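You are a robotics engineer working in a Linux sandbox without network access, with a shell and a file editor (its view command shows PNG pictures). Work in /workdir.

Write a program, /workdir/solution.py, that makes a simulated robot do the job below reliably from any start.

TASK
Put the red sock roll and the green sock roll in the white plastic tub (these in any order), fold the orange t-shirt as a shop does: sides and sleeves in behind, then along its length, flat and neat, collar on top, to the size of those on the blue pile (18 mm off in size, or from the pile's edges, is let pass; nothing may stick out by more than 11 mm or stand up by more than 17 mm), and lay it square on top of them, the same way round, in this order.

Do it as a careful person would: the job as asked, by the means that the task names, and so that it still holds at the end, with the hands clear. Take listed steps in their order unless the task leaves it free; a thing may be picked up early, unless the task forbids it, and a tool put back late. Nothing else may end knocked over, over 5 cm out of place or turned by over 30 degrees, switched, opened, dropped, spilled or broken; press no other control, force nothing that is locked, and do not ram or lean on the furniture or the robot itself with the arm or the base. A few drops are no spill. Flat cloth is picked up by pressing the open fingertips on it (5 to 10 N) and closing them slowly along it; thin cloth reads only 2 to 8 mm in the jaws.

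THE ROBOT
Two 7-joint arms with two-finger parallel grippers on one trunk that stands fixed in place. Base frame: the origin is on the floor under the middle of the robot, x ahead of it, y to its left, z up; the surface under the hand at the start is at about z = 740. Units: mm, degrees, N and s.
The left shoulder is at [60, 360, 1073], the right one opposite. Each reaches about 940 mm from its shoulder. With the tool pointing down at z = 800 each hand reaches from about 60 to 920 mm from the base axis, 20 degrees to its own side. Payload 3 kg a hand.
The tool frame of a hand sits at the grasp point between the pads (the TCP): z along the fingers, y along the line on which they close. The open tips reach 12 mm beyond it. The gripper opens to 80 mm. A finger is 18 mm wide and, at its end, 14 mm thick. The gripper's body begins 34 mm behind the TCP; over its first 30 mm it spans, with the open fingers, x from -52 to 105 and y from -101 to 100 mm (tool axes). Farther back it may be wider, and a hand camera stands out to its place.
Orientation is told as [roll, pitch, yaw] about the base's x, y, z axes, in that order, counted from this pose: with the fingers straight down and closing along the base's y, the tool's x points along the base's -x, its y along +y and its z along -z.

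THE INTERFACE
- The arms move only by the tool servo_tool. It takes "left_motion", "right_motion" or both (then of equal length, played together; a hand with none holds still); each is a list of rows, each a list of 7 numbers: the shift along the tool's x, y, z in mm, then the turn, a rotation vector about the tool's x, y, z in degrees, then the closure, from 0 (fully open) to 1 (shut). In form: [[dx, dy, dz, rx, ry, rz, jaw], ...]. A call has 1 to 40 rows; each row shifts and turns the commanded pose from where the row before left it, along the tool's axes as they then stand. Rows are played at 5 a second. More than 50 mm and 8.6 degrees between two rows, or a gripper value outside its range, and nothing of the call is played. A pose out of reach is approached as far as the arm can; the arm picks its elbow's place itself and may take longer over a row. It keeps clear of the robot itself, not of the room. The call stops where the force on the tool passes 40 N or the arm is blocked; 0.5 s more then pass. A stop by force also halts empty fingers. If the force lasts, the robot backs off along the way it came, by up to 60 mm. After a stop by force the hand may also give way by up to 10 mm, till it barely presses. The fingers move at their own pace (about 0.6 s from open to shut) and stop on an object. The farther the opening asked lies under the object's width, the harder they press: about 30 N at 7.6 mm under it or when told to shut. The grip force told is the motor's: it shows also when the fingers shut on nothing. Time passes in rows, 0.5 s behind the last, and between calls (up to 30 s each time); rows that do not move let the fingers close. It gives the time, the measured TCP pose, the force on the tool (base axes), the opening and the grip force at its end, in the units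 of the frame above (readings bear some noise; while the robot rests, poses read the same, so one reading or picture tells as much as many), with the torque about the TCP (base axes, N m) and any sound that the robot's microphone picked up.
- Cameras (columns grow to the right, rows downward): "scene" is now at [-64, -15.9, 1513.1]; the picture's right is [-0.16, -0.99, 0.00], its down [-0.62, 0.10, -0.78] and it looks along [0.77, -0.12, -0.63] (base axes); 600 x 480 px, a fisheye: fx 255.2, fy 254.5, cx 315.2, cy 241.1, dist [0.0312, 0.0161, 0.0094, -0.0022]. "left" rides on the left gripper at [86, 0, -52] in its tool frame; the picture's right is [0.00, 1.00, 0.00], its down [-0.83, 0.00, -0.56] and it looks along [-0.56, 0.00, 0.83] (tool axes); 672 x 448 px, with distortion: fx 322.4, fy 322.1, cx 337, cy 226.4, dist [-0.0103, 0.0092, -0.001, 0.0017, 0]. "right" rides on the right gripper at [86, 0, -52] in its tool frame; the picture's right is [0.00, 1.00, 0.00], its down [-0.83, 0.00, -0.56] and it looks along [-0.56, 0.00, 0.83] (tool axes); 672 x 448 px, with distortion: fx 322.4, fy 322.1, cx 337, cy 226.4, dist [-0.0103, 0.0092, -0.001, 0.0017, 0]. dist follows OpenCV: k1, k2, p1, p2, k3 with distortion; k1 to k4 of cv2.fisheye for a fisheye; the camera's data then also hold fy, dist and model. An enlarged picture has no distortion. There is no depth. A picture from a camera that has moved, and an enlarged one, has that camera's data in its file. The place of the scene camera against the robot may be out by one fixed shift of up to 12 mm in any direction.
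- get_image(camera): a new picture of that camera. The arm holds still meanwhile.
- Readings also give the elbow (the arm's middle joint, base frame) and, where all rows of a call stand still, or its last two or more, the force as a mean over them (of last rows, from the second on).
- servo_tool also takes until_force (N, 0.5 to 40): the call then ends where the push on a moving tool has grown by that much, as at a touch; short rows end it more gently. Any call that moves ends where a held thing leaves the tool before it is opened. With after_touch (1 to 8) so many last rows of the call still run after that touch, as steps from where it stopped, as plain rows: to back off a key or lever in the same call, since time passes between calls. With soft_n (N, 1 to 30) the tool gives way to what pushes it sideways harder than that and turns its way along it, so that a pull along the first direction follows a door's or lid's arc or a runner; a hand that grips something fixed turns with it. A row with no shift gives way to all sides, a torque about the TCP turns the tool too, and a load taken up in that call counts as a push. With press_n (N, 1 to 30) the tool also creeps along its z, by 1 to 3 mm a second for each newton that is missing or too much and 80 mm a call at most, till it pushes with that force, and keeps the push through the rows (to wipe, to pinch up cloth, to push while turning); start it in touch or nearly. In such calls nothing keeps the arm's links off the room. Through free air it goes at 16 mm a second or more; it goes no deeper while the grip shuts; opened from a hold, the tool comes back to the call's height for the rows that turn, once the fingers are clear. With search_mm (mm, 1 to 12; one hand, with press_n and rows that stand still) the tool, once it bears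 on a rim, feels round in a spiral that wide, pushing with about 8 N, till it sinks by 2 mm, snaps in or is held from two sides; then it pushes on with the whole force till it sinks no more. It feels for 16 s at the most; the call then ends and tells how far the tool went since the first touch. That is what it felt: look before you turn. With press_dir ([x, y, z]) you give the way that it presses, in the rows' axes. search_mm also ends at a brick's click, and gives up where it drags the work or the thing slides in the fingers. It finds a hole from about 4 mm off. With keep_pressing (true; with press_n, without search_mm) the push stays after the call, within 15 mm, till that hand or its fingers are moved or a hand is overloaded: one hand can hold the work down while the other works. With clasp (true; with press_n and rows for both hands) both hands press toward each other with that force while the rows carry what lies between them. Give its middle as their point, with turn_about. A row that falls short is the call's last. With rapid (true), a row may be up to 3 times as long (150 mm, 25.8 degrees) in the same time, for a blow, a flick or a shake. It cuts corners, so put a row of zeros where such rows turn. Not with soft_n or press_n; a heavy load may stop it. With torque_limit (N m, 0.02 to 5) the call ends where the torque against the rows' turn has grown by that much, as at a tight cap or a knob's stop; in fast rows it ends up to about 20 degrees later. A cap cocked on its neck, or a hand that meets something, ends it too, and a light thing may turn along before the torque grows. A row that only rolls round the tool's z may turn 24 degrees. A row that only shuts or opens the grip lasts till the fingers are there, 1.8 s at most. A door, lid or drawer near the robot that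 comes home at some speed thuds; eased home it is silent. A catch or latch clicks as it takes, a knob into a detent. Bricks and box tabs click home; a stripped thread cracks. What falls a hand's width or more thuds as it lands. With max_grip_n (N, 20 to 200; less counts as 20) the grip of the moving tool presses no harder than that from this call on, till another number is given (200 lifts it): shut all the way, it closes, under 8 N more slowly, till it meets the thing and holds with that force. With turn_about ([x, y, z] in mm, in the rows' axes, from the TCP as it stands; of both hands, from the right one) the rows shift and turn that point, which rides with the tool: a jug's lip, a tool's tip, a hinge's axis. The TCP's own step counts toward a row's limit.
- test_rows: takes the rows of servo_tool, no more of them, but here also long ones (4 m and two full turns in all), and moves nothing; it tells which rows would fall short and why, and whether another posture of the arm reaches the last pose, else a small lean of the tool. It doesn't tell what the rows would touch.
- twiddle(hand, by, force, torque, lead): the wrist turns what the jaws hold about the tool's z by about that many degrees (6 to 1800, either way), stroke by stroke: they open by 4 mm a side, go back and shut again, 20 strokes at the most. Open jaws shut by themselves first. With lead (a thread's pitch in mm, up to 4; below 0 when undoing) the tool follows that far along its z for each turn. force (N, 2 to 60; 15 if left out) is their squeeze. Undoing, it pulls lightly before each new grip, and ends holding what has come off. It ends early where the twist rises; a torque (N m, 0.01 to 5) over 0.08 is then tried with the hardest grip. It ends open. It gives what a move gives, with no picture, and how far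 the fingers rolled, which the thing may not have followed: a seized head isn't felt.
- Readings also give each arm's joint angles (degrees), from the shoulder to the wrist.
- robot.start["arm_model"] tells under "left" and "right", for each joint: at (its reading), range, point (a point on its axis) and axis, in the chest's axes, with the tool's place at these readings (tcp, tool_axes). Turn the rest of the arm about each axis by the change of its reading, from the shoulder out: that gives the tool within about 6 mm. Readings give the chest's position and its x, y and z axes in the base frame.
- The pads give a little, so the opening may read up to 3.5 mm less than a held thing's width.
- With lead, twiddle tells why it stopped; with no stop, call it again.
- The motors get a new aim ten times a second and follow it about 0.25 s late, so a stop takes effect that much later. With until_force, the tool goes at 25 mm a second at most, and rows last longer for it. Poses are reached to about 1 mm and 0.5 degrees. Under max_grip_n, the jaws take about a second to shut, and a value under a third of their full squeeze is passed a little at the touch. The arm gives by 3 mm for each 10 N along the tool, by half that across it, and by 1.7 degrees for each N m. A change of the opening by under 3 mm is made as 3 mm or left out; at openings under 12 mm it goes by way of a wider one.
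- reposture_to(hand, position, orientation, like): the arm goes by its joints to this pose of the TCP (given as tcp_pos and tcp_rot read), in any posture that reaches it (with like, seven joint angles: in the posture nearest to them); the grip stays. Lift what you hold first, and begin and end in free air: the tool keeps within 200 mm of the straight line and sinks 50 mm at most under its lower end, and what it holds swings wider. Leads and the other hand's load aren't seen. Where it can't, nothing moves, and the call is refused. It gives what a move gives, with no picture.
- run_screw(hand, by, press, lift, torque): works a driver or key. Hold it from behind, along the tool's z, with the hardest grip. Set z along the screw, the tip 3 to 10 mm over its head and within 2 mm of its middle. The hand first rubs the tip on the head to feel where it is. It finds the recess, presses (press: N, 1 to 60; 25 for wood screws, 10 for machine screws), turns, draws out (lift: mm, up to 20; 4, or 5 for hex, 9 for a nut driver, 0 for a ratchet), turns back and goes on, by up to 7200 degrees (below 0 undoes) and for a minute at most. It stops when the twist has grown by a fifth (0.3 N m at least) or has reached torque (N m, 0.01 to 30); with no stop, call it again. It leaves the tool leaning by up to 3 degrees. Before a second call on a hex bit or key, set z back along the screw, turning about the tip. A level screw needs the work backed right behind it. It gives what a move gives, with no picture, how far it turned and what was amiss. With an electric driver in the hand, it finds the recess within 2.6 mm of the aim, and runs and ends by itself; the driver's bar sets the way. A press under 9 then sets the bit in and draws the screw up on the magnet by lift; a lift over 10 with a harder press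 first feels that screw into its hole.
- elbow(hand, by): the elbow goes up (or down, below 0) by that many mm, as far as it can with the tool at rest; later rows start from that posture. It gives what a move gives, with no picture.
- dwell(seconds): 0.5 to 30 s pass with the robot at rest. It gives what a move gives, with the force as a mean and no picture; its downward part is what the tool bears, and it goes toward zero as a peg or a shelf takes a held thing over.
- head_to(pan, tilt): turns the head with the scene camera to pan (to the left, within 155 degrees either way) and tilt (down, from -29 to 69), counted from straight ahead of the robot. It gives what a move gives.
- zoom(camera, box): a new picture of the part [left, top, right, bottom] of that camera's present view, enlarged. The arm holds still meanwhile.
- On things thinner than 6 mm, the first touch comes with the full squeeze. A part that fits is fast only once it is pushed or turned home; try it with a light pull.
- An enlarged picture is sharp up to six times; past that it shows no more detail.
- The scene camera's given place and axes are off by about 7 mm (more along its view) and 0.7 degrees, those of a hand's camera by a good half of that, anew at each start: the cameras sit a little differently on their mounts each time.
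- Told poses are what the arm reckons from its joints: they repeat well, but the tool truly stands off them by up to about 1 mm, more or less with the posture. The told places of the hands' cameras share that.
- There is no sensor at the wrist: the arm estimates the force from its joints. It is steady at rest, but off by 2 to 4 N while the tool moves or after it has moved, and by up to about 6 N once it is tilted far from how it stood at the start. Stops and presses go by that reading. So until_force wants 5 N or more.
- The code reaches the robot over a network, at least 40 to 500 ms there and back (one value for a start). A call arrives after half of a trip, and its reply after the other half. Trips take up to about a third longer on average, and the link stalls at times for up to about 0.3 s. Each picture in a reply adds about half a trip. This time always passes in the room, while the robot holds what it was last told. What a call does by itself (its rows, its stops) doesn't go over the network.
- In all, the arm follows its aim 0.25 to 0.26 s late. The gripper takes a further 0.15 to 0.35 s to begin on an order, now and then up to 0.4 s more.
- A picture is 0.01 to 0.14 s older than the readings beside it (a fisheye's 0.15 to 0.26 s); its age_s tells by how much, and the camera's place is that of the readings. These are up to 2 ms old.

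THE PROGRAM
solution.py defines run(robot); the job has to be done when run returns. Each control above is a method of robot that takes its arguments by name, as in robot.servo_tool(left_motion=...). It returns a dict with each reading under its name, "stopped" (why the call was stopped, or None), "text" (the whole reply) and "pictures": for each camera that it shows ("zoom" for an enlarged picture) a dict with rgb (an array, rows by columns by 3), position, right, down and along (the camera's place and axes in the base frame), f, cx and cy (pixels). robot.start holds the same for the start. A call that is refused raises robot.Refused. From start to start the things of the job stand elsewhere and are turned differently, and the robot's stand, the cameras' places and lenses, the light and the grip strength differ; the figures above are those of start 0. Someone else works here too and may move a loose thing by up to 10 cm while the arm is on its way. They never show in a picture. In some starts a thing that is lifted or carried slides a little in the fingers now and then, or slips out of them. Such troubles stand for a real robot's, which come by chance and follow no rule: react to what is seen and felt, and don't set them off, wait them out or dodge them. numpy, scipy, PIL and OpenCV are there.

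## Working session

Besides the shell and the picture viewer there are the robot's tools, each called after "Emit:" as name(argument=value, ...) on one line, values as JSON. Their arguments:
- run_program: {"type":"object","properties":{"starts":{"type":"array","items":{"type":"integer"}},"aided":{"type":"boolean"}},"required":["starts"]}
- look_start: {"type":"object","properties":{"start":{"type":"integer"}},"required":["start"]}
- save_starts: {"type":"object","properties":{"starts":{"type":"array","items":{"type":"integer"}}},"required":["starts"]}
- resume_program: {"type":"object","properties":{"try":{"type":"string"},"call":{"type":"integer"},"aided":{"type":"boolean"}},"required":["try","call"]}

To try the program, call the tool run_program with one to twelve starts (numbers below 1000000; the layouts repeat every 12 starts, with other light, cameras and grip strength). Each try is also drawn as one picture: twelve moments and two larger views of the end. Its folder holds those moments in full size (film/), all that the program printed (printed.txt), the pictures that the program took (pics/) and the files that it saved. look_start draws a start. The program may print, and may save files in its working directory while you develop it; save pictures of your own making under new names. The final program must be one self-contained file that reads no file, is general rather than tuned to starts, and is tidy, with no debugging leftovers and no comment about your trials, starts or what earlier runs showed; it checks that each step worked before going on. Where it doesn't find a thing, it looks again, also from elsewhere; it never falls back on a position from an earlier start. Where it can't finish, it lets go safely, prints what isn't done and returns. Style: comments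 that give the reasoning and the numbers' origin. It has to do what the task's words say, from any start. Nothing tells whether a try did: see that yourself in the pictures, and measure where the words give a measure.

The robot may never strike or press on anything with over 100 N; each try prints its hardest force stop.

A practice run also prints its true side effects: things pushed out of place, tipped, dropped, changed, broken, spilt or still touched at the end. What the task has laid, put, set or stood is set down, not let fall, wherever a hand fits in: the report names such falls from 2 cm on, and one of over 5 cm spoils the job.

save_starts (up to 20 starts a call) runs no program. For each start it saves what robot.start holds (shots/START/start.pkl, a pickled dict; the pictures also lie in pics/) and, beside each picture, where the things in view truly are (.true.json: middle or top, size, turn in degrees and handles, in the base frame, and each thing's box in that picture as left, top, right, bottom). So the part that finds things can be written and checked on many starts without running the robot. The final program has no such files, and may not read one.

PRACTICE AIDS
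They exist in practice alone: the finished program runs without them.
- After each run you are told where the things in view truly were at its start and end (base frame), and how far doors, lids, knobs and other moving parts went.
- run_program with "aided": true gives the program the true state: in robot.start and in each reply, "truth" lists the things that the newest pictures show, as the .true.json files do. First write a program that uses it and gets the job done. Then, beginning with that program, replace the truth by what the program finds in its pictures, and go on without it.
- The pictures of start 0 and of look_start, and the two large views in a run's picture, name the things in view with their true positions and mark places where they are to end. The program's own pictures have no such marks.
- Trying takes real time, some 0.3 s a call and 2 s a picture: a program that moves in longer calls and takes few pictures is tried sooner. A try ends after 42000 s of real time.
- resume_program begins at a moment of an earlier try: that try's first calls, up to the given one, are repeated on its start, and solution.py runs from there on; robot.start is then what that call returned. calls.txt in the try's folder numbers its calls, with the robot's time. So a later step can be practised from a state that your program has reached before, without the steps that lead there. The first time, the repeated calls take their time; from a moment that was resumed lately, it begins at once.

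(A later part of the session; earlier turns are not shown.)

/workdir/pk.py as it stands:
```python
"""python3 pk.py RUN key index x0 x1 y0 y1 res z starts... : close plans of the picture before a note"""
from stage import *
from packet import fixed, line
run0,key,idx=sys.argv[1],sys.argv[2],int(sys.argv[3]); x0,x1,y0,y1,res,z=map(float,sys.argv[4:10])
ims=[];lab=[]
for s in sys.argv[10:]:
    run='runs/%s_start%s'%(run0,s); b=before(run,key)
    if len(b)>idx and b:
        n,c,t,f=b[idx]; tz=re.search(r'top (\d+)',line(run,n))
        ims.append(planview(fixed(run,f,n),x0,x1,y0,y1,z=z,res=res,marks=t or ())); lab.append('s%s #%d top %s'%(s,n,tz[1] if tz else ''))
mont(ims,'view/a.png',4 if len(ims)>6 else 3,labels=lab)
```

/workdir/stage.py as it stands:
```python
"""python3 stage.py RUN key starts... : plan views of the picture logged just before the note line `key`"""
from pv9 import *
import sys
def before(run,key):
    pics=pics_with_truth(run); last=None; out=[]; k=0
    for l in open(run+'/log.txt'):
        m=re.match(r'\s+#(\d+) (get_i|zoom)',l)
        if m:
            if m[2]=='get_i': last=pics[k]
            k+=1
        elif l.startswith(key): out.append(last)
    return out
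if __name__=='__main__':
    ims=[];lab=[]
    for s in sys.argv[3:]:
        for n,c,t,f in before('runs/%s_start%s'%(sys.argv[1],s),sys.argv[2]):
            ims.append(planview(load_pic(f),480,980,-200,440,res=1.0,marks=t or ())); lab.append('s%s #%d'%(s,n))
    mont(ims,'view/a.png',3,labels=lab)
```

View /workdir/view/a.png

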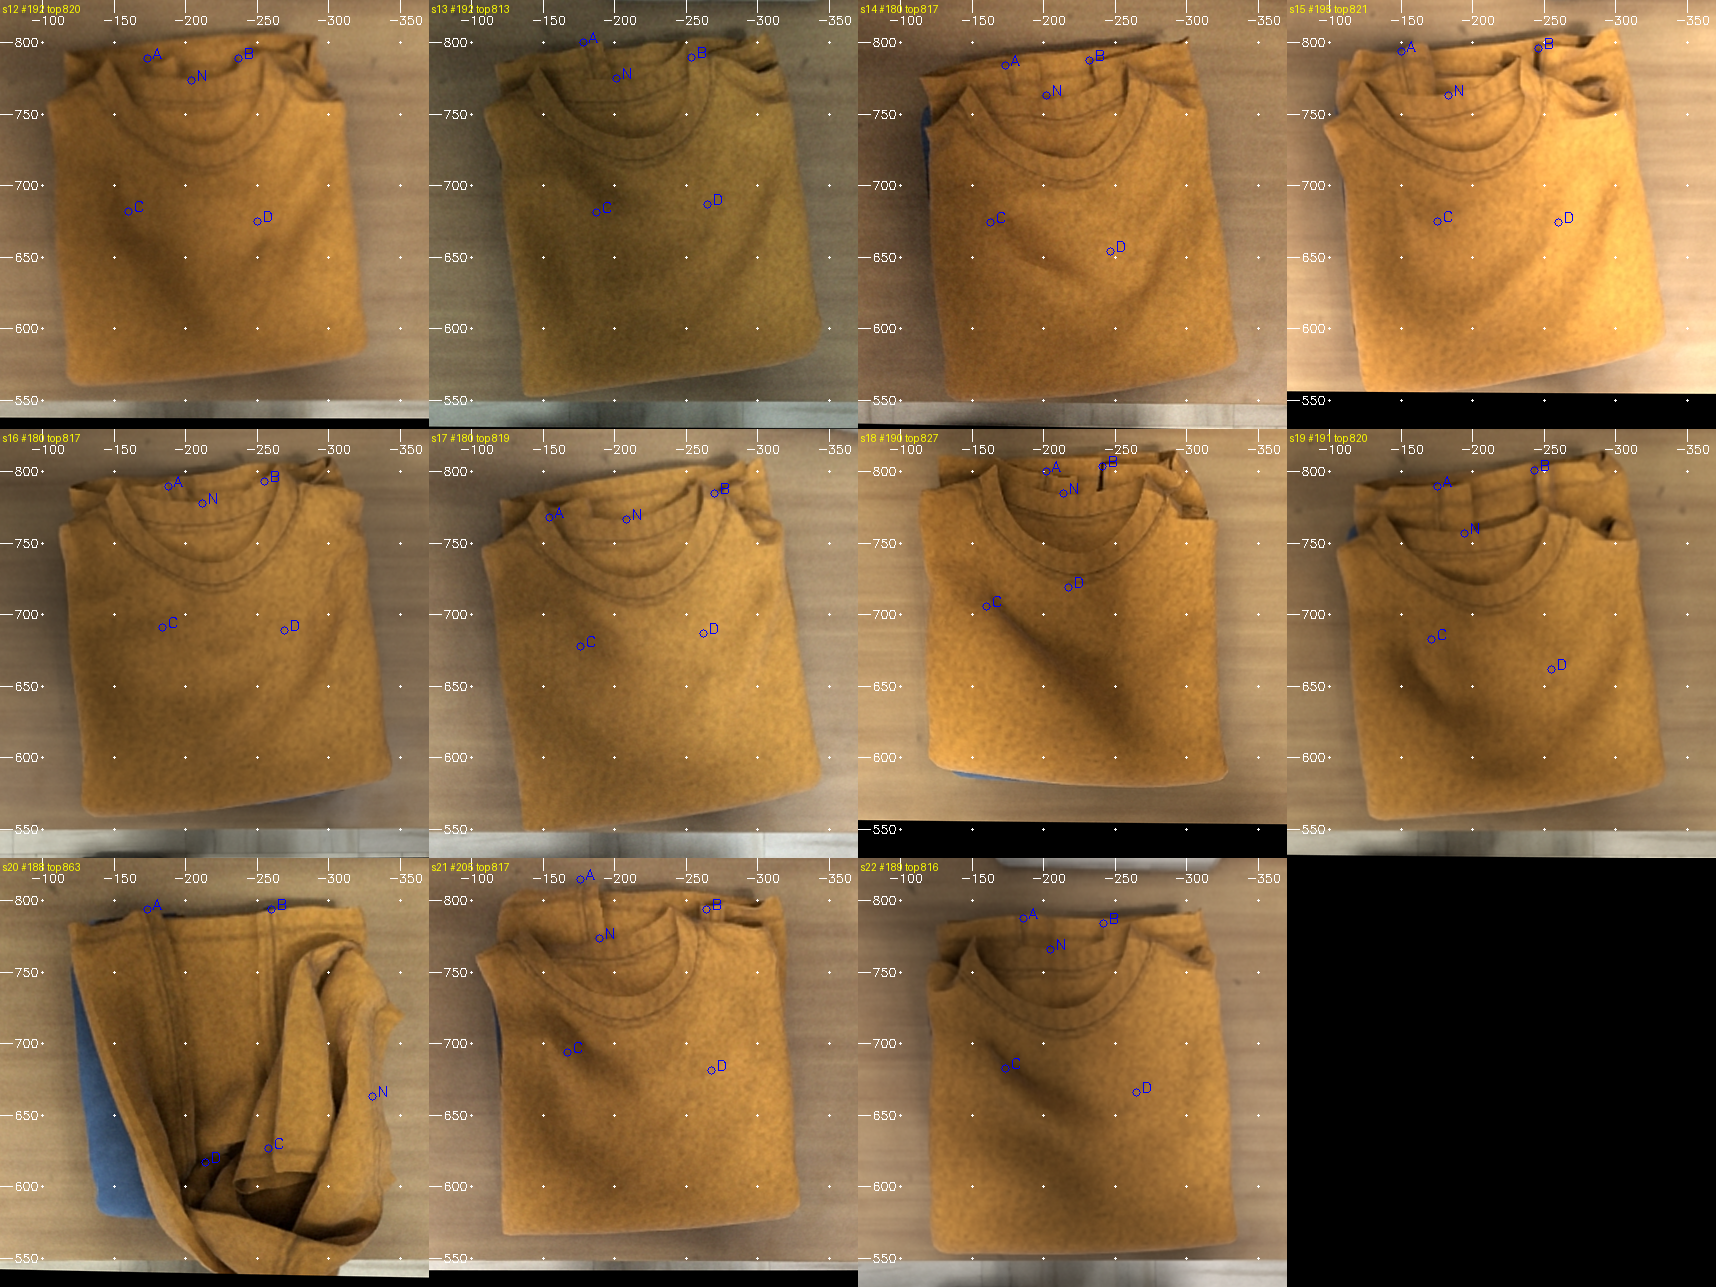

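```bash
cd /workdir; for s in 12 13 14 15 16 17 18 19 21 22; do echo -n "s$s: "; awk '/^RESTART/{exit} /TRUTH/{match($0,/top [0-9]+/); t=substr($0,RSTART+4,RLENGTH-4)} /^ACTION/{printf " %s",$2} /^stereo/{printf " [%d]", t-781} /^packet3d/{printf " packet %d;", t-740} /^strip /{printf " strip %d;", t-740} /^variant/{printf "%s %s %s;", $3,$4,$5}' runs/025_start$s/log.txt; echo; done; for s in 12 22; do grep -E "CORNERS" runs/025_start$s/log.txt | sed -n '14,30p' | cut -c1-260 | tail -9; done; awk '/^ACTION crease/{f=1} /^ACTION out/{exit} f' runs/025_start12/log.txt | cut -c1-150
```

```text
s12: 194.0 46.0 26.0; strip 27; packet 38; [39] crease [35] top [30] out [52] [52]
s13: 200.0 46.0 32.0; strip 32; packet 35; [32] out [72] top [72] [50]
s14: 194.0 54.0 26.0; strip 36; packet 40; [36] top [32] in [60] [60]
s15: 200.0 54.0 32.0; strip 28; packet 49; [40] crease [40] top [34] out
s16: 194.0 46.0 32.0; strip 27; packet 35; [36] out [68] top [69]
s17: 200.0 46.0 26.0; strip 30; packet 45; [38] top [34] in [55] [55]
s18: 194.0 54.0 32.0; strip 35; packet 40; [46] crease [40] top [34] out [58] [58]
s19: 200.0 54.0 26.0; strip 31; packet 45; [39] out [51] top [46] [43]
s21: 200.0 54.0 32.0; strip 38; packet 45; [36] out [74] top [61] [63]
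s22: 194.0 46.0 32.0; strip 33; packet 41; [35] top [31] in [33] [33]
  #144 zoom t=325.5(+0.0) w=6022 scene TRUTH [[605, 114, 884], [686, 106, 872], [583, 91, 748], [682, 106, 764], [634, 5, 742]] top 886 open 0.27 CORNERS [[548, 238, 761], [538, 19, 749], [737, 13, 746], [746, 229, 749]]
  #145 get_i t=325.5(+0.0) w=6029 left TRUTH [[605, 114, 884], [686, 106, 872], [583, 91, 748], [682, 106, 764], [634, 5, 742]] top 886 open 0.27 CORNERS [[548, 238, 761], [538, 19, 749], [737, 13, 746], [746, 229, 749]]
  #151 get_i t=341.0(+0.0) w=6201 left TRUTH [[608, 3, 746], [681, 16, 761], [583, 91, 746], [683, 106, 760], [634, 5, 742]] top 778 open 0.27 CORNERS [[745, 228, 751], [546, 231, 753], [538, 19, 749], [736, 13, 747]] BLUE [701.0, -413.0] -73.0
  #153 get_i t=342.1(+0.0) w=6206 left TRUTH [[608, 3, 746], [681, 16, 761], [583, 91, 746], [683, 106, 760], [634, 5, 742]] top 778 open 0.27 CORNERS [[745, 228, 751], [546, 231, 753], [538, 19, 749], [736, 13, 747]] BLUE [701.0, -413.0] -73.0
  #155 get_i t=344.0(+0.0) w=6212 left TRUTH [[608, 3, 746], [681, 16, 761], [583, 91, 746], [683, 106, 760], [634, 5, 742]] top 778 open 0.27 CORNERS [[745, 228, 751], [546, 231, 753], [538, 19, 749], [736, 13, 747]] BLUE [701.0, -413.0] -73.0
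  #157 get_i t=345.9(+0.0) w=6218 left TRUTH [[608, 3, 746], [681, 16, 761], [583, 91, 746], [683, 106, 760], [634, 5, 742]] top 778 open 0.27 CORNERS [[745, 228, 751], [546, 231, 753], [538, 19, 749], [736, 13, 747]] BLUE [701.0, -413.0] -73.0
  #159 get_i t=347.1(+0.0) w=6223 left TRUTH [[608, 3, 746], [681, 16, 761], [583, 91, 746], [683, 106, 760], [634, 5, 742]] top 778 open 0.27 CORNERS [[745, 228, 751], [546, 231, 753], [538, 19, 749], [736, 13, 747]] BLUE [701.0, -413.0] -73.0
  #162 get_i t=352.9(+0.0) w=6241 right TRUTH [[608, 3, 746], [681, 16, 761], [583, 91, 746], [683, 106, 760], [634, 5, 742]] top 778 open 0.27 CORNERS [[745, 228, 751], [546, 231, 753], [538, 19, 749], [736, 13, 747]] BLUE [701.0, -413.0] -73.0
  #168 get_i t=366.0(+0.0) w=6287 right TRUTH [[608, 3, 746], [681, 16, 761], [583, 91, 746], [683, 106, 760], [634, 5, 742]] top 778 open 0.27 CORNERS [[745, 228, 751], [546, 231, 753], [538, 19, 749], [736, 13, 747]] BLUE [686.0, -211.0] -85.0
  #141 get_i t=327.4(+0.0) w=5979 left TRUTH [[636, 98, 871], [702, 111, 860], [612, 78, 747], [705, 108, 764], [657, -2, 742]] top 877 open 0.27 CORNERS [[764, 238, 749], [562, 223, 752], [569, 4, 745], [759, 9, 750]]
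  #147 get_i t=348.5(+0.0) w=6312 left TRUTH [[632, -1, 745], [694, 7, 755], [612, 78, 746], [702, 107, 759], [656, -2, 742]] top 781 open 0.27 CORNERS [[765, 231, 757], [561, 221, 753], [569, 5, 746], [759, 9, 749]] BLUE [673.0, -419.0] -88.0
  #149 get_i t=349.8(+0.0) w=6317 left TRUTH [[632, -1, 745], [694, 7, 755], [612, 78, 746], [702, 107, 759], [656, -2, 742]] top 781 open 0.27 CORNERS [[765, 231, 757], [561, 221, 753], [569, 5, 746], [759, 9, 749]] BLUE [673.0, -419.0] -88.0
  #151 get_i t=351.3(+0.0) w=6322 left TRUTH [[632, -1, 745], [694, 7, 755], [612, 78, 746], [702, 107, 759], [656, -2, 742]] top 781 open 0.27 CORNERS [[765, 231, 757], [561, 221, 753], [569, 5, 746], [759, 9, 749]] BLUE [673.0, -419.0] -88.0
  #153 get_i t=352.7(+0.0) w=6328 left TRUTH [[632, -1, 745], [694, 7, 755], [612, 78, 746], [702, 107, 759], [656, -2, 742]] top 781 open 0.27 CORNERS [[765, 231, 757], [561, 221, 753], [569, 5, 746], [759, 9, 749]] BLUE [673.0, -419.0] -88.0
  #155 get_i t=354.9(+0.0) w=6335 left TRUTH [[632, -1, 745], [694, 7, 755], [612, 78, 746], [702, 107, 759], [656, -2, 742]] top 781 open 0.27 CORNERS [[765, 231, 757], [561, 221, 753], [569, 5, 746], [759, 9, 749]] BLUE [673.0, -419.0] -88.0
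  #158 get_i t=360.9(+0.0) w=6354 right TRUTH [[632, -1, 745], [694, 7, 755], [612, 78, 746], [702, 107, 759], [656, -2, 742]] top 781 open 0.27 CORNERS [[765, 231, 757], [561, 221, 753], [569, 5, 746], [759, 9, 749]] BLUE [673.0, -419.0] -88.0
  #165 get_i t=375.7(+0.0) w=6405 right TRUTH [[632, -1, 745], [694, 7, 755], [612, 78, 746], [702, 107, 759], [656, -2, 742]] top 781 open 0.27 CORNERS [[765, 231, 757], [561, 221, 753], [569, 5, 746], [759, 9, 749]] BLUE [671.0, -220.0] -86.0
  #170 get_i t=386.6(+0.0) w=6433 left TRUTH [[632, -1, 745], [694, 7, 755], [612, 78, 746], [702, 107, 759], [656, -2, 742]] top 781 open 0.27 CORNERS [[765, 231, 757], [561, 221, 753], [569, 5, 746], [759, 9, 749]] BLUE [671.0, -220.0] -86.0
ACTION crease
  #203 servo t=434.4(+2.2) w=7489 3r  R[ 588 -147  883][0 0 4] w16.0 F[-1 -1 -1] e[ 231 -296 1344] 
  #204 servo t=436.6(+2.2) w=7559 4r  R[ 587 -147  813][0 0 4] w16.0 F[ 0  1 -2] e[ 266 -282 1314] 
  #205 servo t=438.4(+1.8) w=7657 6r press_n R[ 589 -146  802][0 0 4] w15.8 F[-5 -4 20] e[ 273 -280 1307] 
  #206 servo t=440.0(+1.6) w=7707 4r  R[ 587 -147  874][0 0 4] w16.0 F[0 0 0] e[ 235 -295 1341] 
  #207 servo t=441.4(+1.4) w=7712 4r  R[ 597 -291  883][0 0 4] w16.0 F[-1  0 -1] e[ 223 -338 1355] 
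  #208 servo t=442.9(+1.5) w=7740 4r  R[ 599 -291  812][0 0 4] w16.0 F[0 1 0] e[ 266 -331 1324] 
  #209 servo t=444.7(+1.8) w=7827 6r press_n R[ 600 -291  801][0 0 4] w15.8 F[-4  0 19] e[ 274 -330 1318] 
  #210 servo t=446.1(+1.4) w=7878 4r  R[ 597 -291  873][0 0 4] w16.0 F[-3 -1 -1] e[ 229 -337 1352] 
  #211 servo t=448.0(+1.9) w=7885 6r  R[ 730 -210 1063][ 0 19  0] w79.9 F[ 0 -2  0] e[ 333 -307 1245] 
  #212 get_i t=448.0(+0.0) w=7886 right TRUTH [[789, -172, 792], [789, -237, 800], [683, -160, 796], [675, -249, 786], [774, -203, 799]] top 816 open 
stacked [[ 684.5 -211.1] 4.8 242x211] [[ 682.  -210.7] 4.2 230x207] 0.0
  #213 servo t=449.4(+1.4) w=7890 2r  R[ 698 -252 1061][ 0 20  0] w79.9 F[ 0  1 -2] e[ 300 -325 1292] 
  #214 get_i t=449.4(+0.0) w=7891 right TRUTH [[789, -172, 792], [789, -237, 800], [683, -160, 796], [675, -249, 786], [774, -203, 799]] top 816 open 
  #215 servo t=450.7(+1.3) w=7894 2r  R[ 762 -251 1063][ 1 13  0] w79.9 F[-1  1 -1] e[ 338 -321 1239] 
  #216 get_i t=450.7(+0.0) w=7896 right TRUTH [[789, -172, 792], [789, -237, 800], [683, -160, 796], [675, -249, 786], [774, -203, 799]] top 816 open 
  #217 servo t=451.9(+1.2) w=7899 2r  R[ 733 -172 1062][ 1 17  0] w79.9 F[ 1  0 -2] e[ 334 -294 1238] 
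  #218 get_i t=451.9(+0.0) w=7900 right TRUTH [[789, -172, 792], [789, -237, 800], [683, -160, 796], [675, -249, 786], [774, -203, 799]] top 816 open 
stereo [[ 684.5 -211.1] 4.8 242x211] [11.0, 17.0, 22.0, 27.0, 31.0] 30.998 [646.0, -124.0] [-31.0, 90.0]
ACTION top
pat [-31.  90.] 31
  #219 servo t=454.3(+2.4) w=7908 5r  R[ 646 -124  884][0 0 4] w0.0 F[-1  1 -1] e[ 266 -283 1314] 
  #220 servo t=455.8(+1.5) w=7936 4r  R[ 647 -123  812][0 0 4] w0.0 F[-1  0 -1] e[ 296 -272 1281] 
  #221 servo t=457.8(+2.0) w=8027 6r press_n R[ 648 -122  800][0 0 4] w0.0 F[-5 -2 20] e[ 301 -269 1274] 
  #222 servo t=459.2(+1.4) w=8074 4r  R[ 645 -125  872][0 0 4] w0.0 F[-1  0 -2] e[ 271 -282 1310] 
pat [105. -50.] 30
  #223 servo t=460.8(+1.6) w=8078 5r  R[ 794 -251  884][0 0 4] w0.0 F[ 1  0 -1] e[ 344 -319 1228] 
  #224 servo t=462.2(+1.4) w=8100 4r  R[ 793 -252  813][0 0 4] w0.0 F[ 0  1 -2] e[ 359 -316 1196] 
  #225 servo t=464.0(+1.8) w=8177 6r press_n R[ 795 -251  798][0 0 4] w0.0 F[-8 -1 20] e[ 363 -316 1186] 
  #226 servo t=465.6(+1.6) w=8231 4r  R[ 792 -253  872][0 0 4] w0.0 F[0 0 0] e[ 345 -319 1227] 
pat [-54.  40.] 28
  #227 servo t=467.0(+1.4) w=8235 4r  R[ 628 -175  884][0 0 4] w0.0 F[ 0  0 -1] e[ 251 -303 1332] 
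  #228 servo t=468.4(+1.4) w=8260 4r  R[ 627 -175  813][0 0 4] w0.0 F[-2  1  0] e[ 285 -293 1300] 
  #229 servo t=470.3(+1.9) w=8356 6r press_n R[ 628 -175  801][0 0 4] w0.0 F[-7  0 18] e[ 290 -291 1294] 
  #230 servo t=471.7(+1.4) w=8415 4r  R[ 627 -176  873][0 0 4] w0.0 F[-1 -1  0] e[ 256 -302 1328] 
  #231 servo t=473.5(+1.8) w=8421 5r  R[ 730 -210 1064][ 0 19  0] w79.9 F[0 0 0] e[ 333 -308 1245] 
  #232 get_i t=473.5(+0.0) w=8423 right TRUTH [[790, -172, 792], [791, -232, 791], [684, -159, 796], [676, -249, 786], [774, -202, 798]] top 811 open 
stacked [[ 685.3 -211.2] 4.8 243x210] [[ 682.  -210.7] 4.2 230x207] 0.0
  #233 servo t=474.9(+1.4) w=8427 2r  R[ 698 -252 1062][ 0 20  0] w79.9 F[ 1  0 -2] e[ 300 -325 1292] 
  #234 get_i t=474.9(+0.0) w=8428 right TRUTH [[790, -172, 792], [791, -232, 791], [684, -159, 796], [676, -249, 786], [774, -202, 798]] top 811 open 
  #235 servo t=476.3(+1.4) w=8432 2r  R[ 764 -251 1062][ 1 13  0] w79.9 F[ 0  1 -2] e[ 340 -322 1236] 
  #236 get_i t=476.3(+0.0) w=8433 right TRUTH [[790, -172, 792], [791, -232, 791], [684, -159, 796], [676, -249, 786], [774, -202, 798]] top 811 open 
  #237 servo t=477.7(+1.4) w=8436 2r  R[ 734 -172 1063][ 1 16  0] w79.9 F[0 1 0] e[ 332 -294 1242] 
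  #238 get_i t=477.7(+0.0) w=8438 right TRUTH [[790, -172, 792], [791, -232, 791], [684, -159, 796], [676, -249, 786], [774, -202, 798]] top 811 open 
stereo [[ 685.3 -211.2] 4.8 243x210] [12.0, 19.0, 22.0, 25.0, 26.0] 40.034 [606.0, -181.0] [-76.0, 37.0]
```

```bash
cd /workdir; awk '/^packet /{f=1} f' runs/025_start20/log.txt | sed -E 's/ e\[[^]]*\]( q\[[^]]*\])?//g; s/CORNERS.*//' | cut -c1-230 | head -120 | grep -vE "repos|elbow" | head -100
```

```text
packet [[671.5 112.5] 90.0 254x214] [-106.0, -104.0] [106.0, 88.0] [212.0, 192.0] [[-111.0, 119.0], [-118.0, 122.0], [-113.0, 127.0], [-116.0, 122.0], [-107.0, 122.0]] [-6.0, -128.0]
  #172 servo t=364.5(+1.3) w=6230 1r  L[585 176 926][  3 -27  -7] w45.9 F[0 0 1] R[ 768 -123  927][  -3    9 -172] w45.9 F[ 2 -2 -1] 
  #175 servo t=368.5(+2.2) w=6264 8r  L[582  25 765][  3 -27  -7] w46.2 F[ 0 -1  3] R[764  27 764][  -3    9 -172] w45.9 F[ 1 -2 -1] 
  #176 servo t=375.5(+7.0) w=6592 8r press_n L[587  26 759][  3 -27  -7] w5.1 F[-1  1  8] R[767  29 760][  -3    9 -172] w8.6 F[0 0 8] 
  #177 servo t=377.4(+1.9) w=6677 6r  L[588  78 842][  0 -27 -17] w4.6 F[ 0 -1  1] R[764  42 842][  0   8 177] w7.8 F[ 1 -2  0] 
  #178 zoom t=377.4(+0.0) w=6684 scene TRUTH [[615, 39, 845], [717, 38, 850], [615, 76, 773], [724, 88, 775], [661, 31, 834]] top 853 open 0.21 
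  #179 get_i t=377.4(+0.0) w=6694 left TRUTH [[615, 39, 845], [717, 38, 850], [615, 75, 773], [724, 88, 775], [661, 31, 834]] top 853 open 0.21 
behind 0.0
  #180 get_i t=377.4(+0.0) w=6706 right TRUTH [[615, 39, 845], [717, 38, 850], [615, 75, 773], [724, 88, 775], [661, 31, 834]] top 853 open 0.21 
behind 0.0
laying 122.25 -127.5 204.75 70.75 70.75
  #181 servo t=382.2(+4.8) w=6924 18r  L[ 533 -146 1018][  0 -27 -92] w4.6 F[-1  1  1] R[ 540 -325 1020][  0   8 101] w7.8 F[ 1 -1  0] 
  #182 zoom t=382.2(+0.0) w=6929 scene TRUTH [[500, -178, 1017], [510, -288, 1018], [474, -269, 887], [573, -233, 850], [480, -318, 927]] top 1028 open 0.13 
  #183 servo t=388.2(+6.0) w=7160 24r  L[ 792 -125  925][ 13 -48 -98] w56.4 F[0 1 1] R[ 807 -308  931][ 11   7 102] w56.4 F[ 0 -2  0] 
  #184 servo t=389.7(+1.5) w=7163 4r  L[792   4 925][ 12 -48 -98] w56.4 F[-1  0  0] R[ 807 -438  930][ 11   7 102] w56.4 F[ 0 -2  0] 
  #187 servo t=398.4(+2.4) w=7186 9r  R[ 733 -222 1062][ 0 19  0] w79.9 F[ 0 -4  0] 
  #188 get_i t=398.4(+0.0) w=7188 right TRUTH [[794, -173, 794], [794, -260, 796], [627, -258, 833], [617, -214, 789], [663, -331, 816]] top 863 open 0.26 
stacked [[ 665.8 -238.2] 2.3 262x231] [[ 683.6 -221.8] 3.3 231x207] 1429.0
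square 20.794 0.036
neat [[ 665.8 -238.2] 2.3 262x231] [262.0, 251.0] [231.0, 183.0] 27.518 116.877
STRICT the shirt is not folded to the pile's size
neat [[ 665.8 -238.2] 2.3 262x231] [262.0, 251.0] [231.0, 183.0] 27.518 116.877
STRICT the folded shirt's edges are not straight
  #189 servo t=399.5(+1.1) w=7191 1r  R[ 733 -222 1062][ 0 19  0] w79.9 F[ 1 -1  1] 
  #190 get_i t=399.5(+0.0) w=7192 right TRUTH [[794, -173, 794], [794, -260, 796], [627, -258, 833], [617, -214, 789], [663, -331, 816]] top 863 open 0.26 
stacked [[ 666.5 -239.1] 2.5 261x230] [[ 683.6 -221.8] 3.3 231x207] 1424.0
  #191 servo t=400.9(+1.4) w=7195 2r  R[ 680 -279 1062][ 0 20  0] w79.9 F[ 2 -2  1] 
  #192 get_i t=400.9(+0.0) w=7196 right TRUTH [[794, -173, 794], [794, -260, 796], [627, -258, 833], [617, -214, 789], [663, -331, 816]] top 863 open 0.26 
  #193 servo t=402.0(+1.1) w=7199 2r  R[ 745 -280 1064][ 0 18  0] w79.9 F[ 1 -1  1] 
  #194 get_i t=402.0(+0.0) w=7200 right TRUTH [[794, -173, 794], [794, -260, 796], [627, -258, 833], [617, -214, 789], [663, -331, 816]] top 863 open 0.26 
  #195 servo t=403.6(+1.6) w=7204 2r  R[ 717 -199 1061][ 0 20  0] w79.9 F[-1  0  0] 
  #196 get_i t=403.6(+0.0) w=7206 right TRUTH [[794, -173, 794], [794, -260, 796], [627, -258, 833], [617, -214, 789], [663, -331, 816]] top 863 open 0.26 
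stereo [[ 666.5 -239.1] 2.5 261x230] [7.0, 32.0, 49.0, 60.0, 71.0] 70.94 [580.0, -262.0] [-87.0, -19.0]
  #197 servo t=406.5(+2.9) w=7214 6r  R[ 528 -221  873][  0 -22   0] w79.9 F[-1 -2 -1] 
  #198 get_i t=406.5(+0.0) w=7215 right TRUTH [[794, -173, 794], [794, -260, 796], [627, -258, 833], [617, -214, 789], [663, -331, 816]] top 863 open 0.26 
sides
ACTION top
pat [-87. -19.] 71
  #199 servo t=407.9(+1.4) w=7237 3r  R[ 581 -262  883][0 0 3] w0.0 F[ 0 -2  1] 
  #200 servo t=409.3(+1.4) w=7282 4r  R[ 580 -262  813][0 0 3] w0.0 F[2 0 2] 
  #201 servo t=411.1(+1.8) w=7386 6r press_n R[ 583 -262  804][0 0 3] w0.0 F[-2 -3 19] 
  #202 servo t=412.4(+1.3) w=7452 4r  R[ 578 -262  874][0 0 3] w0.0 F[ 0 -2 -2] 
pat [-100.  -87.] 66
  #203 servo t=413.4(+1.0) w=7467 2r  R[ 570 -330  883][0 0 3] w0.0 F[0 0 0] 
  #204 servo t=414.8(+1.4) w=7498 4r  R[ 570 -330  813][0 0 3] w0.0 F[ 2 -3  0] 
  #205 servo t=416.6(+1.8) w=7592 6r press_n R[ 571 -331  778][0 0 3] w0.0 F[ 2 -2  1] 
  #206 servo t=418.6(+2.0) w=7680 6r  R[ 569 -330  883][0 0 3] w0.0 F[ 1 -2  0] 
pat [-49. -59.] 64
  #207 servo t=419.5(+0.9) w=7707 2r  R[ 621 -299  883][0 0 3] w0.0 F[-1 -3  1] 
  #208 servo t=420.9(+1.4) w=7751 4r  R[ 620 -301  813][0 0 3] w0.0 F[ 1 -1  3] 
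  #209 servo t=422.7(+1.8) w=7861 6r press_n R[ 622 -300  806][ 0 -1  3] w0.0 F[-2 -2 19] 
  #210 servo t=424.3(+1.6) w=7942 4r  R[ 620 -300  873][0 0 3] w0.0 F[ 0 -3  0] 
  #211 servo t=426.0(+1.7) w=7954 5r  R[ 732 -222 1064][ 0 19  0] w79.7 F[ 0 -2  1] 
  #212 get_i t=426.0(+0.0) w=7957 right TRUTH [[794, -173, 793], [793, -259, 795], [623, -261, 829], [617, -213, 789], [644, -350, 783]] top 836 open 0.28 
stacked [[ 666.4 -235.5] 1.4 261x230] [[ 683.6 -221.8] 3.3 231x207] 1558.0
  #213 servo t=427.3(+1.3) w=7961 2r  R[ 680 -276 1061][ 0 20  0] w79.7 F[ 0 -2  1] 
  #214 get_i t=427.3(+0.0) w=7963 right TRUTH [[794, -173, 793], [793, -259, 795], [623, -261, 829], [617, -213, 789], [644, -350, 783]] top 836 open 0.28 
  #215 servo t=428.5(+1.2) w=7966 2r  R[ 745 -275 1062][ 0 18  0] w79.7 F[ 0 -2 -1] 
  #216 get_i t=428.5(+0.0) w=7968 right TRUTH [[794, -173, 793], [793, -259, 795], [623, -261, 829], [617, -213, 789], [644, -350, 783]] top 836 open 0.28 
  #217 servo t=430.4(+1.9) w=7973 2r  R[ 716 -196 1062][ 0 20  0] w79.7 F[1 0 0] 
  #218 get_i t=430.4(+0.0) w=7974 right TRUTH [[794, -173, 793], [793, -259, 795], [623, -261, 829], [617, -213, 789], [644, -350, 783]] top 836 open 0.28 
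stereo [[ 666.4 -235.5] 1.4 261x230] [6.0, 24.0, 39.0, 48.0, 51.0] 51.689 [675.0, -286.0] [7.0, -51.0]
ACTION in
  #219 servo t=432.8(+2.4) w=7982 5r  R[ 678 -167  884][  0 -20   3] w20.0 F[1 0 1] 
  #220 servo t=437.6(+4.8) w=8132 17r  R[ 534 -174  883][  0 -20   3] w20.0 F[ 0 -2  0] 
  #221 servo t=440.0(+2.4) w=8140 5r  R[ 686 -302  883][  0 -20   4] w20.0 F[ 0 -1  0] 
  #222 servo t=444.7(+4.7) w=8337 17r  R[ 542 -312  883][  0 -20   4] w20.0 F[ 0 -2  0] 
  #223 servo t=446.8(+2.1) w=8390 6r  R[ 732 -222 1064][ 0 19  0] w79.9 F[ 0 -1  1] 
  #224 get_i t=446.8(+0.0) w=8392 right TRUTH [[453, -220, 15], [463, -255, 35], [469, -203, 1], [479, 34, 4], [593, -162, 2]] top 86 open 0.22 
The shirt is taken up again: the shirt is not in view
  #225 servo t=448.2(+1.4) w=8396 1r  L[ 500  540 1042][0 0 0] w79.9 F[ 0  0 -1] R[ 732 -222 1063][ 0 19  0] w79.9 F[ 1 -2  2] 
  #226 servo t=449.6(+1.4) w=8401 4r  L[ 500  540 1042][0 0 0] w79.9 F[0 1 0] R[ 732 -352 1064][ 0 19  0] w79.9 F[ 0 -1  1] 
  #229 servo t=455.5(+2.2) w=8422 8r  R[ 671 -220 1114][ 0 10  0] w79.9 F[ 1 -2  1] 
  #230 get_i t=455.5(+0.0) w=8424 right TRUTH [[453, -220, 15], [463, -255, 35], [469, -203, 1], [479, 34, 4], [593, -162, 2]] top 86 open 0.22 
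  #231 servo t=456.5(+1.0) w=8426 1r  R[ 672 -222 1114][ 0 13  0] w79.9 F[1 1 1] 
  #232 get_i t=456.5(+0.0) w=8428 right TRUTH [[453, -220, 15], [463, -255, 35], [469, -203, 1], [479, 34, 4], [593, -162, 2]] top 86 open 0.22 
  #233 servo t=457.6(+1.1) w=8431 1r  L[ 500  540 1042][0 0 0] w79.9 F[1 1 1] 
  #234 servo t=461.3(+3.7) w=8442 12r  R[669 -87 866][ 0 22 96] w79.9 F[ 2 -2  1] 
  #235 servo t=463.3(+2.0) w=8448 7r  R[668 -88 762][ 0 22 97] w79.9 F[ 1 -1 -1] 
  #236 servo t=466.3(+3.0) w=8461 12r  R[ 674 -309  763][ 0 22 96] w79.9 F[ 0  0 -2] 
  #237 servo t=467.1(+0.8) w=8464 1r  R[ 672 -297  763][ 0 22 96] w79.9 F[ 1  0 -1] 
  #238 servo t=470.6(+3.5) w=8474 15r  R[ 673 -426 1115][ 0 13  0] w79.9 F[ 2 -1  0] 
  #239 get_i t=470.6(+0.0) w=8475 right TRUTH [[453, -220, 15], [463, -255, 35], [469, -203, 1], [479, 34, 4], [593, -162, 2]] top 86 open 0.22 
  #242 servo t=474.7(+2.0) w=8488 7r  R[ 673 -120 1116][ 0 10  0] w79.9 F[-1 -2  1] 
  #243 get_i t=474.7(+0.0) w=8490 right TRUTH [[453, -220, 15], [463, -255, 35], [469, -203, 1], [479, 34, 4], [593, -162, 2]] top 86 open 0.22 
  #244 servo t=478.3(+3.6) w=8499 10r  L[ 672  150 1113][ 0 10  0] w79.9 F[1 0 1] R[ 502 -538 1040][0 0 0] w79.9 F[ 2 -2 -1] 
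  #245 get_i t=478.3(+0.0) w=8500 left TRUTH [[453, -220, 15], [463, -255, 35], [469, -203, 1], [479, 34, 4], [593, -162, 2]] top 86 open 0.22 
  #246 servo t=481.0(+2.7) w=8508 5r  R[ 672 -402 1115][ 0 10  0] w79.9 F[-1  0  2] 
  #247 get_i t=481.0(+0.0) w=8510 right TRUTH [[453, -220, 15], [463, -255, 35], [469, -203, 1], [479, 34, 4], [593, -162, 2]] top 86 open 0.22 
  #248 servo t=483.2(+2.2) w=8516 3r  R[ 673 -538 1115][ 0 10  0] w79.9 F[ 1 -1  1] 
  #249 get_i t=483.2(+0.0) w=8518 right TRUTH [[453, -220, 15], [463, -255, 35], [469, -203, 1], [479, 34, 4], [593, -162, 2]] top 86 open 0.22 
  #250 servo t=486.0(+2.8) w=8527 14r  R[ 593 -774  883][ 2  1 64] w46.2 F[ 1 -2  1] the right wrist leant on something, up to 66 N hardest press of base, trunk or arm so far: 32 N stopped in row 10 (right hand): the arm was block
opening the shirt: a move was cut short: stopped in row 10 (right hand): the arm was blocked; the commanded pose is now the measured one
  #251 servo t=487.9(+1.9) w=8532 1r  L[ 672  150 1113][ 0 10  0] w79.9 F[ 0 -1  0] R[ 594 -774  884][ 2  1 64] w79.9 F[ 2 -1  2] the right wrist leant on something, up to 7 N hardest press of base, trunk or arm so far: 32 N
  #252 servo t=490.7(+2.8) w=8542 7r  L[ 672  279 1113][ 0 10  0] w79.9 F[0 0 0] R[ 594 -542  917][ 2  1 64] w79.9 F[ 0 -3  0] the right wrist leant on something, up to 5 N hardest press of base, trunk or arm so far: 32 N
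  #255 servo t=498.4(+2.6) w=8564 10r  R[ 673 -120 1114][ 0 10  0] w79.9 F[ 2 -2  0] hardest press of base, trunk or arm so far: 32 N
  #256 get_i t=498.4(+0.0) w=8565 right TRUTH [[453, -220, 15], [463, -255, 35], [469, -203, 1], [479, 34, 4], [593, -162, 2]] top 86 open 0.22 
  #257 servo t=501.9(+3.5) w=8574 10r  L[ 673  154 1114][ 0 10  0] w79.9 F[1 0 1] R[ 499 -538 1042][0 0 0] w79.9 F[ 2 -2  0] hardest press of base, trunk or arm so far: 32 N
  #258 get_i t=501.9(+0.0) w=8576 left TRUTH [[453, -220, 15], [463, -255, 35], [469, -203, 1], [479, 34, 4], [593, -162, 2]] top 86 open 0.22 
  #259 servo t=504.5(+2.6) w=8584 5r  R[ 671 -402 1115][ 0 10  0] w79.9 F[ 2 -1  1] hardest press of base, trunk or arm so far: 32 N
```

```bash
cd /workdir; for r in 024 025; do for d in runs/${r}_start*; do s=${d#*start}; grep -q "^packet " $d/log.txt || continue; echo -n "$r s$s $(grep -m1 ^variant $d/log.txt | cut -d' ' -f3-9 | cut -c1-32) : "; awk '/^packet /{f=1} f&&/press_n/{print; n++} /^laying|^stacked/{exit}' $d/log.txt | sed -E 's/ e\[[^]]*\]( q\[[^]]*\])?//g; s/ F\[[^]]*\]//g; s/.*press_n//' | tr '\n' ';' | cut -c1-200; echo; done; done; python3 pk.py 025 "packet " 0 530 810 -40 270 0.7 752 12 13 14 15 16 17 18 19 20 21 22
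```

```text
024 s1 116.0 207.0 hem 36.0 end 46.0 2. :  L[578  20 758][  3 -27  -6] w4.2 R[763  31 760][  -3    7 -171] w5.9 ; L[595  11 760][  3 -27  -5] w8.0 R[779  34 763][  -3   14 -171] w7.6 ;

024 s10 112.0 210.0 hem 46.0 end 46.0 -1 :  L[583  58 759][  3 -27  -5] w6.6 R[769  54 763][  -3   15 -171] w7.4 ;

024 s11 116.0 207.0 hem 46.0 end 68.0 2. :  R[651  33 756][ 0  0 99] w2.2 ; R[651  34 756][ 0  0 99] w2.2 ; R[651  34 756][ 0  0 99] w2.9 ; L[710  25 756][  0   0 -85] w3.6 ; R[747  59 754][ -6   0 110] w3.1 ;

024 s2 112.0 210.0 hem 36.0 end 46.0 -1 :  L[578  42 760][  4 -27  -5] w4.4 R[765  44 761][  -3   11 -170] w8.4 ;

024 s3 116.0 207.0 hem 36.0 end 68.0 2. :  L[574  43 758][  3 -27  -5] w8.8 R[768  39 761][  -4   11 -171] w9.9 ;

024 s4 116.0 207.0 hem 36.0 end 58.0 2. :  L[582  23 759][  3 -27  -3] w4.0 R[770  40 760][  -3   12 -169] w8.0 ;

024 s5 112.0 210.0 hem 36.0 end 46.0 2. :  L[567  32 758][  3 -27  -7] w4.8 R[757  23 760][  -3    4 -172] w6.5 ;

024 s7 112.0 210.0 hem 36.0 end 68.0 2. :  L[568  47 759][  4 -27  -6] w7.4 R[764  38 759][  -3   10 -171] w7.4 ;

024 s8 112.0 210.0 hem 46.0 end 58.0 2. :  L[577  51 760][  3 -27  -8] w7.4 R[763  46 761][  -3   10 -173] w8.7 ;

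024 s9 116.0 207.0 hem 46.0 end 46.0 2. :  L[600  43 760][  3 -27  -6] w5.1 R[782  49 762][  -3   18 -171] w9.0 the right forearm leant on something, up to 7 N; R[637  38 758][ 0  0 88] w5.5 ;

025 s12 194.0 46.0 26.0 ('crease', 'top' :  L[557  34 759][  4 -27  -7] w3.4 R[733  35 759][  -3    1 -173] w7.9 ;

025 s13 200.0 46.0 32.0 ('out', 'top') T :  L[566  28 759][  4 -27  -8] w7.0 R[745  28 760][  -3    2 -173] w6.7 ;

025 s14 194.0 54.0 26.0 ('top', 'in') Tr :  L[580  33 760][  4 -27  -6] w8.0 R[761  38 759][  -4    9 -172] w5.7 ;

025 s15 200.0 54.0 32.0 ('crease', 'top' :  L[552  43 761][  3 -28  -7] w6.6 R[727  42 759][  -3    0 -172] w6.7 ;

025 s16 194.0 46.0 32.0 ('out', 'top') T :  L[573  23 759][  3 -27  -6] w7.8 R[751  28 760][  -3    4 -171] w6.1 ;

025 s17 200.0 46.0 26.0 ('top', 'in') Tr :  L[585  24 759][  3 -27  -5] w4.4 R[766  33 760][  -3    9 -171] w5.9 ;

025 s18 194.0 54.0 32.0 ('crease', 'top' :  L[585  30 759][  3 -27  -6] w8.0 R[766  34 760][  -3   11 -171] w7.6 ;

025 s19 200.0 54.0 26.0 ('out', 'top') T :  L[576  33 759][  3 -27  -6] w8.6 R[757  38 760][  -3    7 -171] w6.4 ;

025 s20 194.0 46.0 32.0 ('top', 'in') Fa :  L[587  26 759][  3 -27  -7] w5.1 R[767  29 760][  -3    9 -172] w8.6 ;

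025 s21 200.0 54.0 32.0 ('out', 'top') T :  L[578  31 760][  3 -27  -5] w8.1 R[761  38 759][  -4    8 -171] w8.7 ;

025 s22 194.0 46.0 32.0 ('top', 'in') Fa :  L[583  21 759][  3 -27  -4] w6.8 R[764  32 760][  -3    8 -170] w4.8 ;
```

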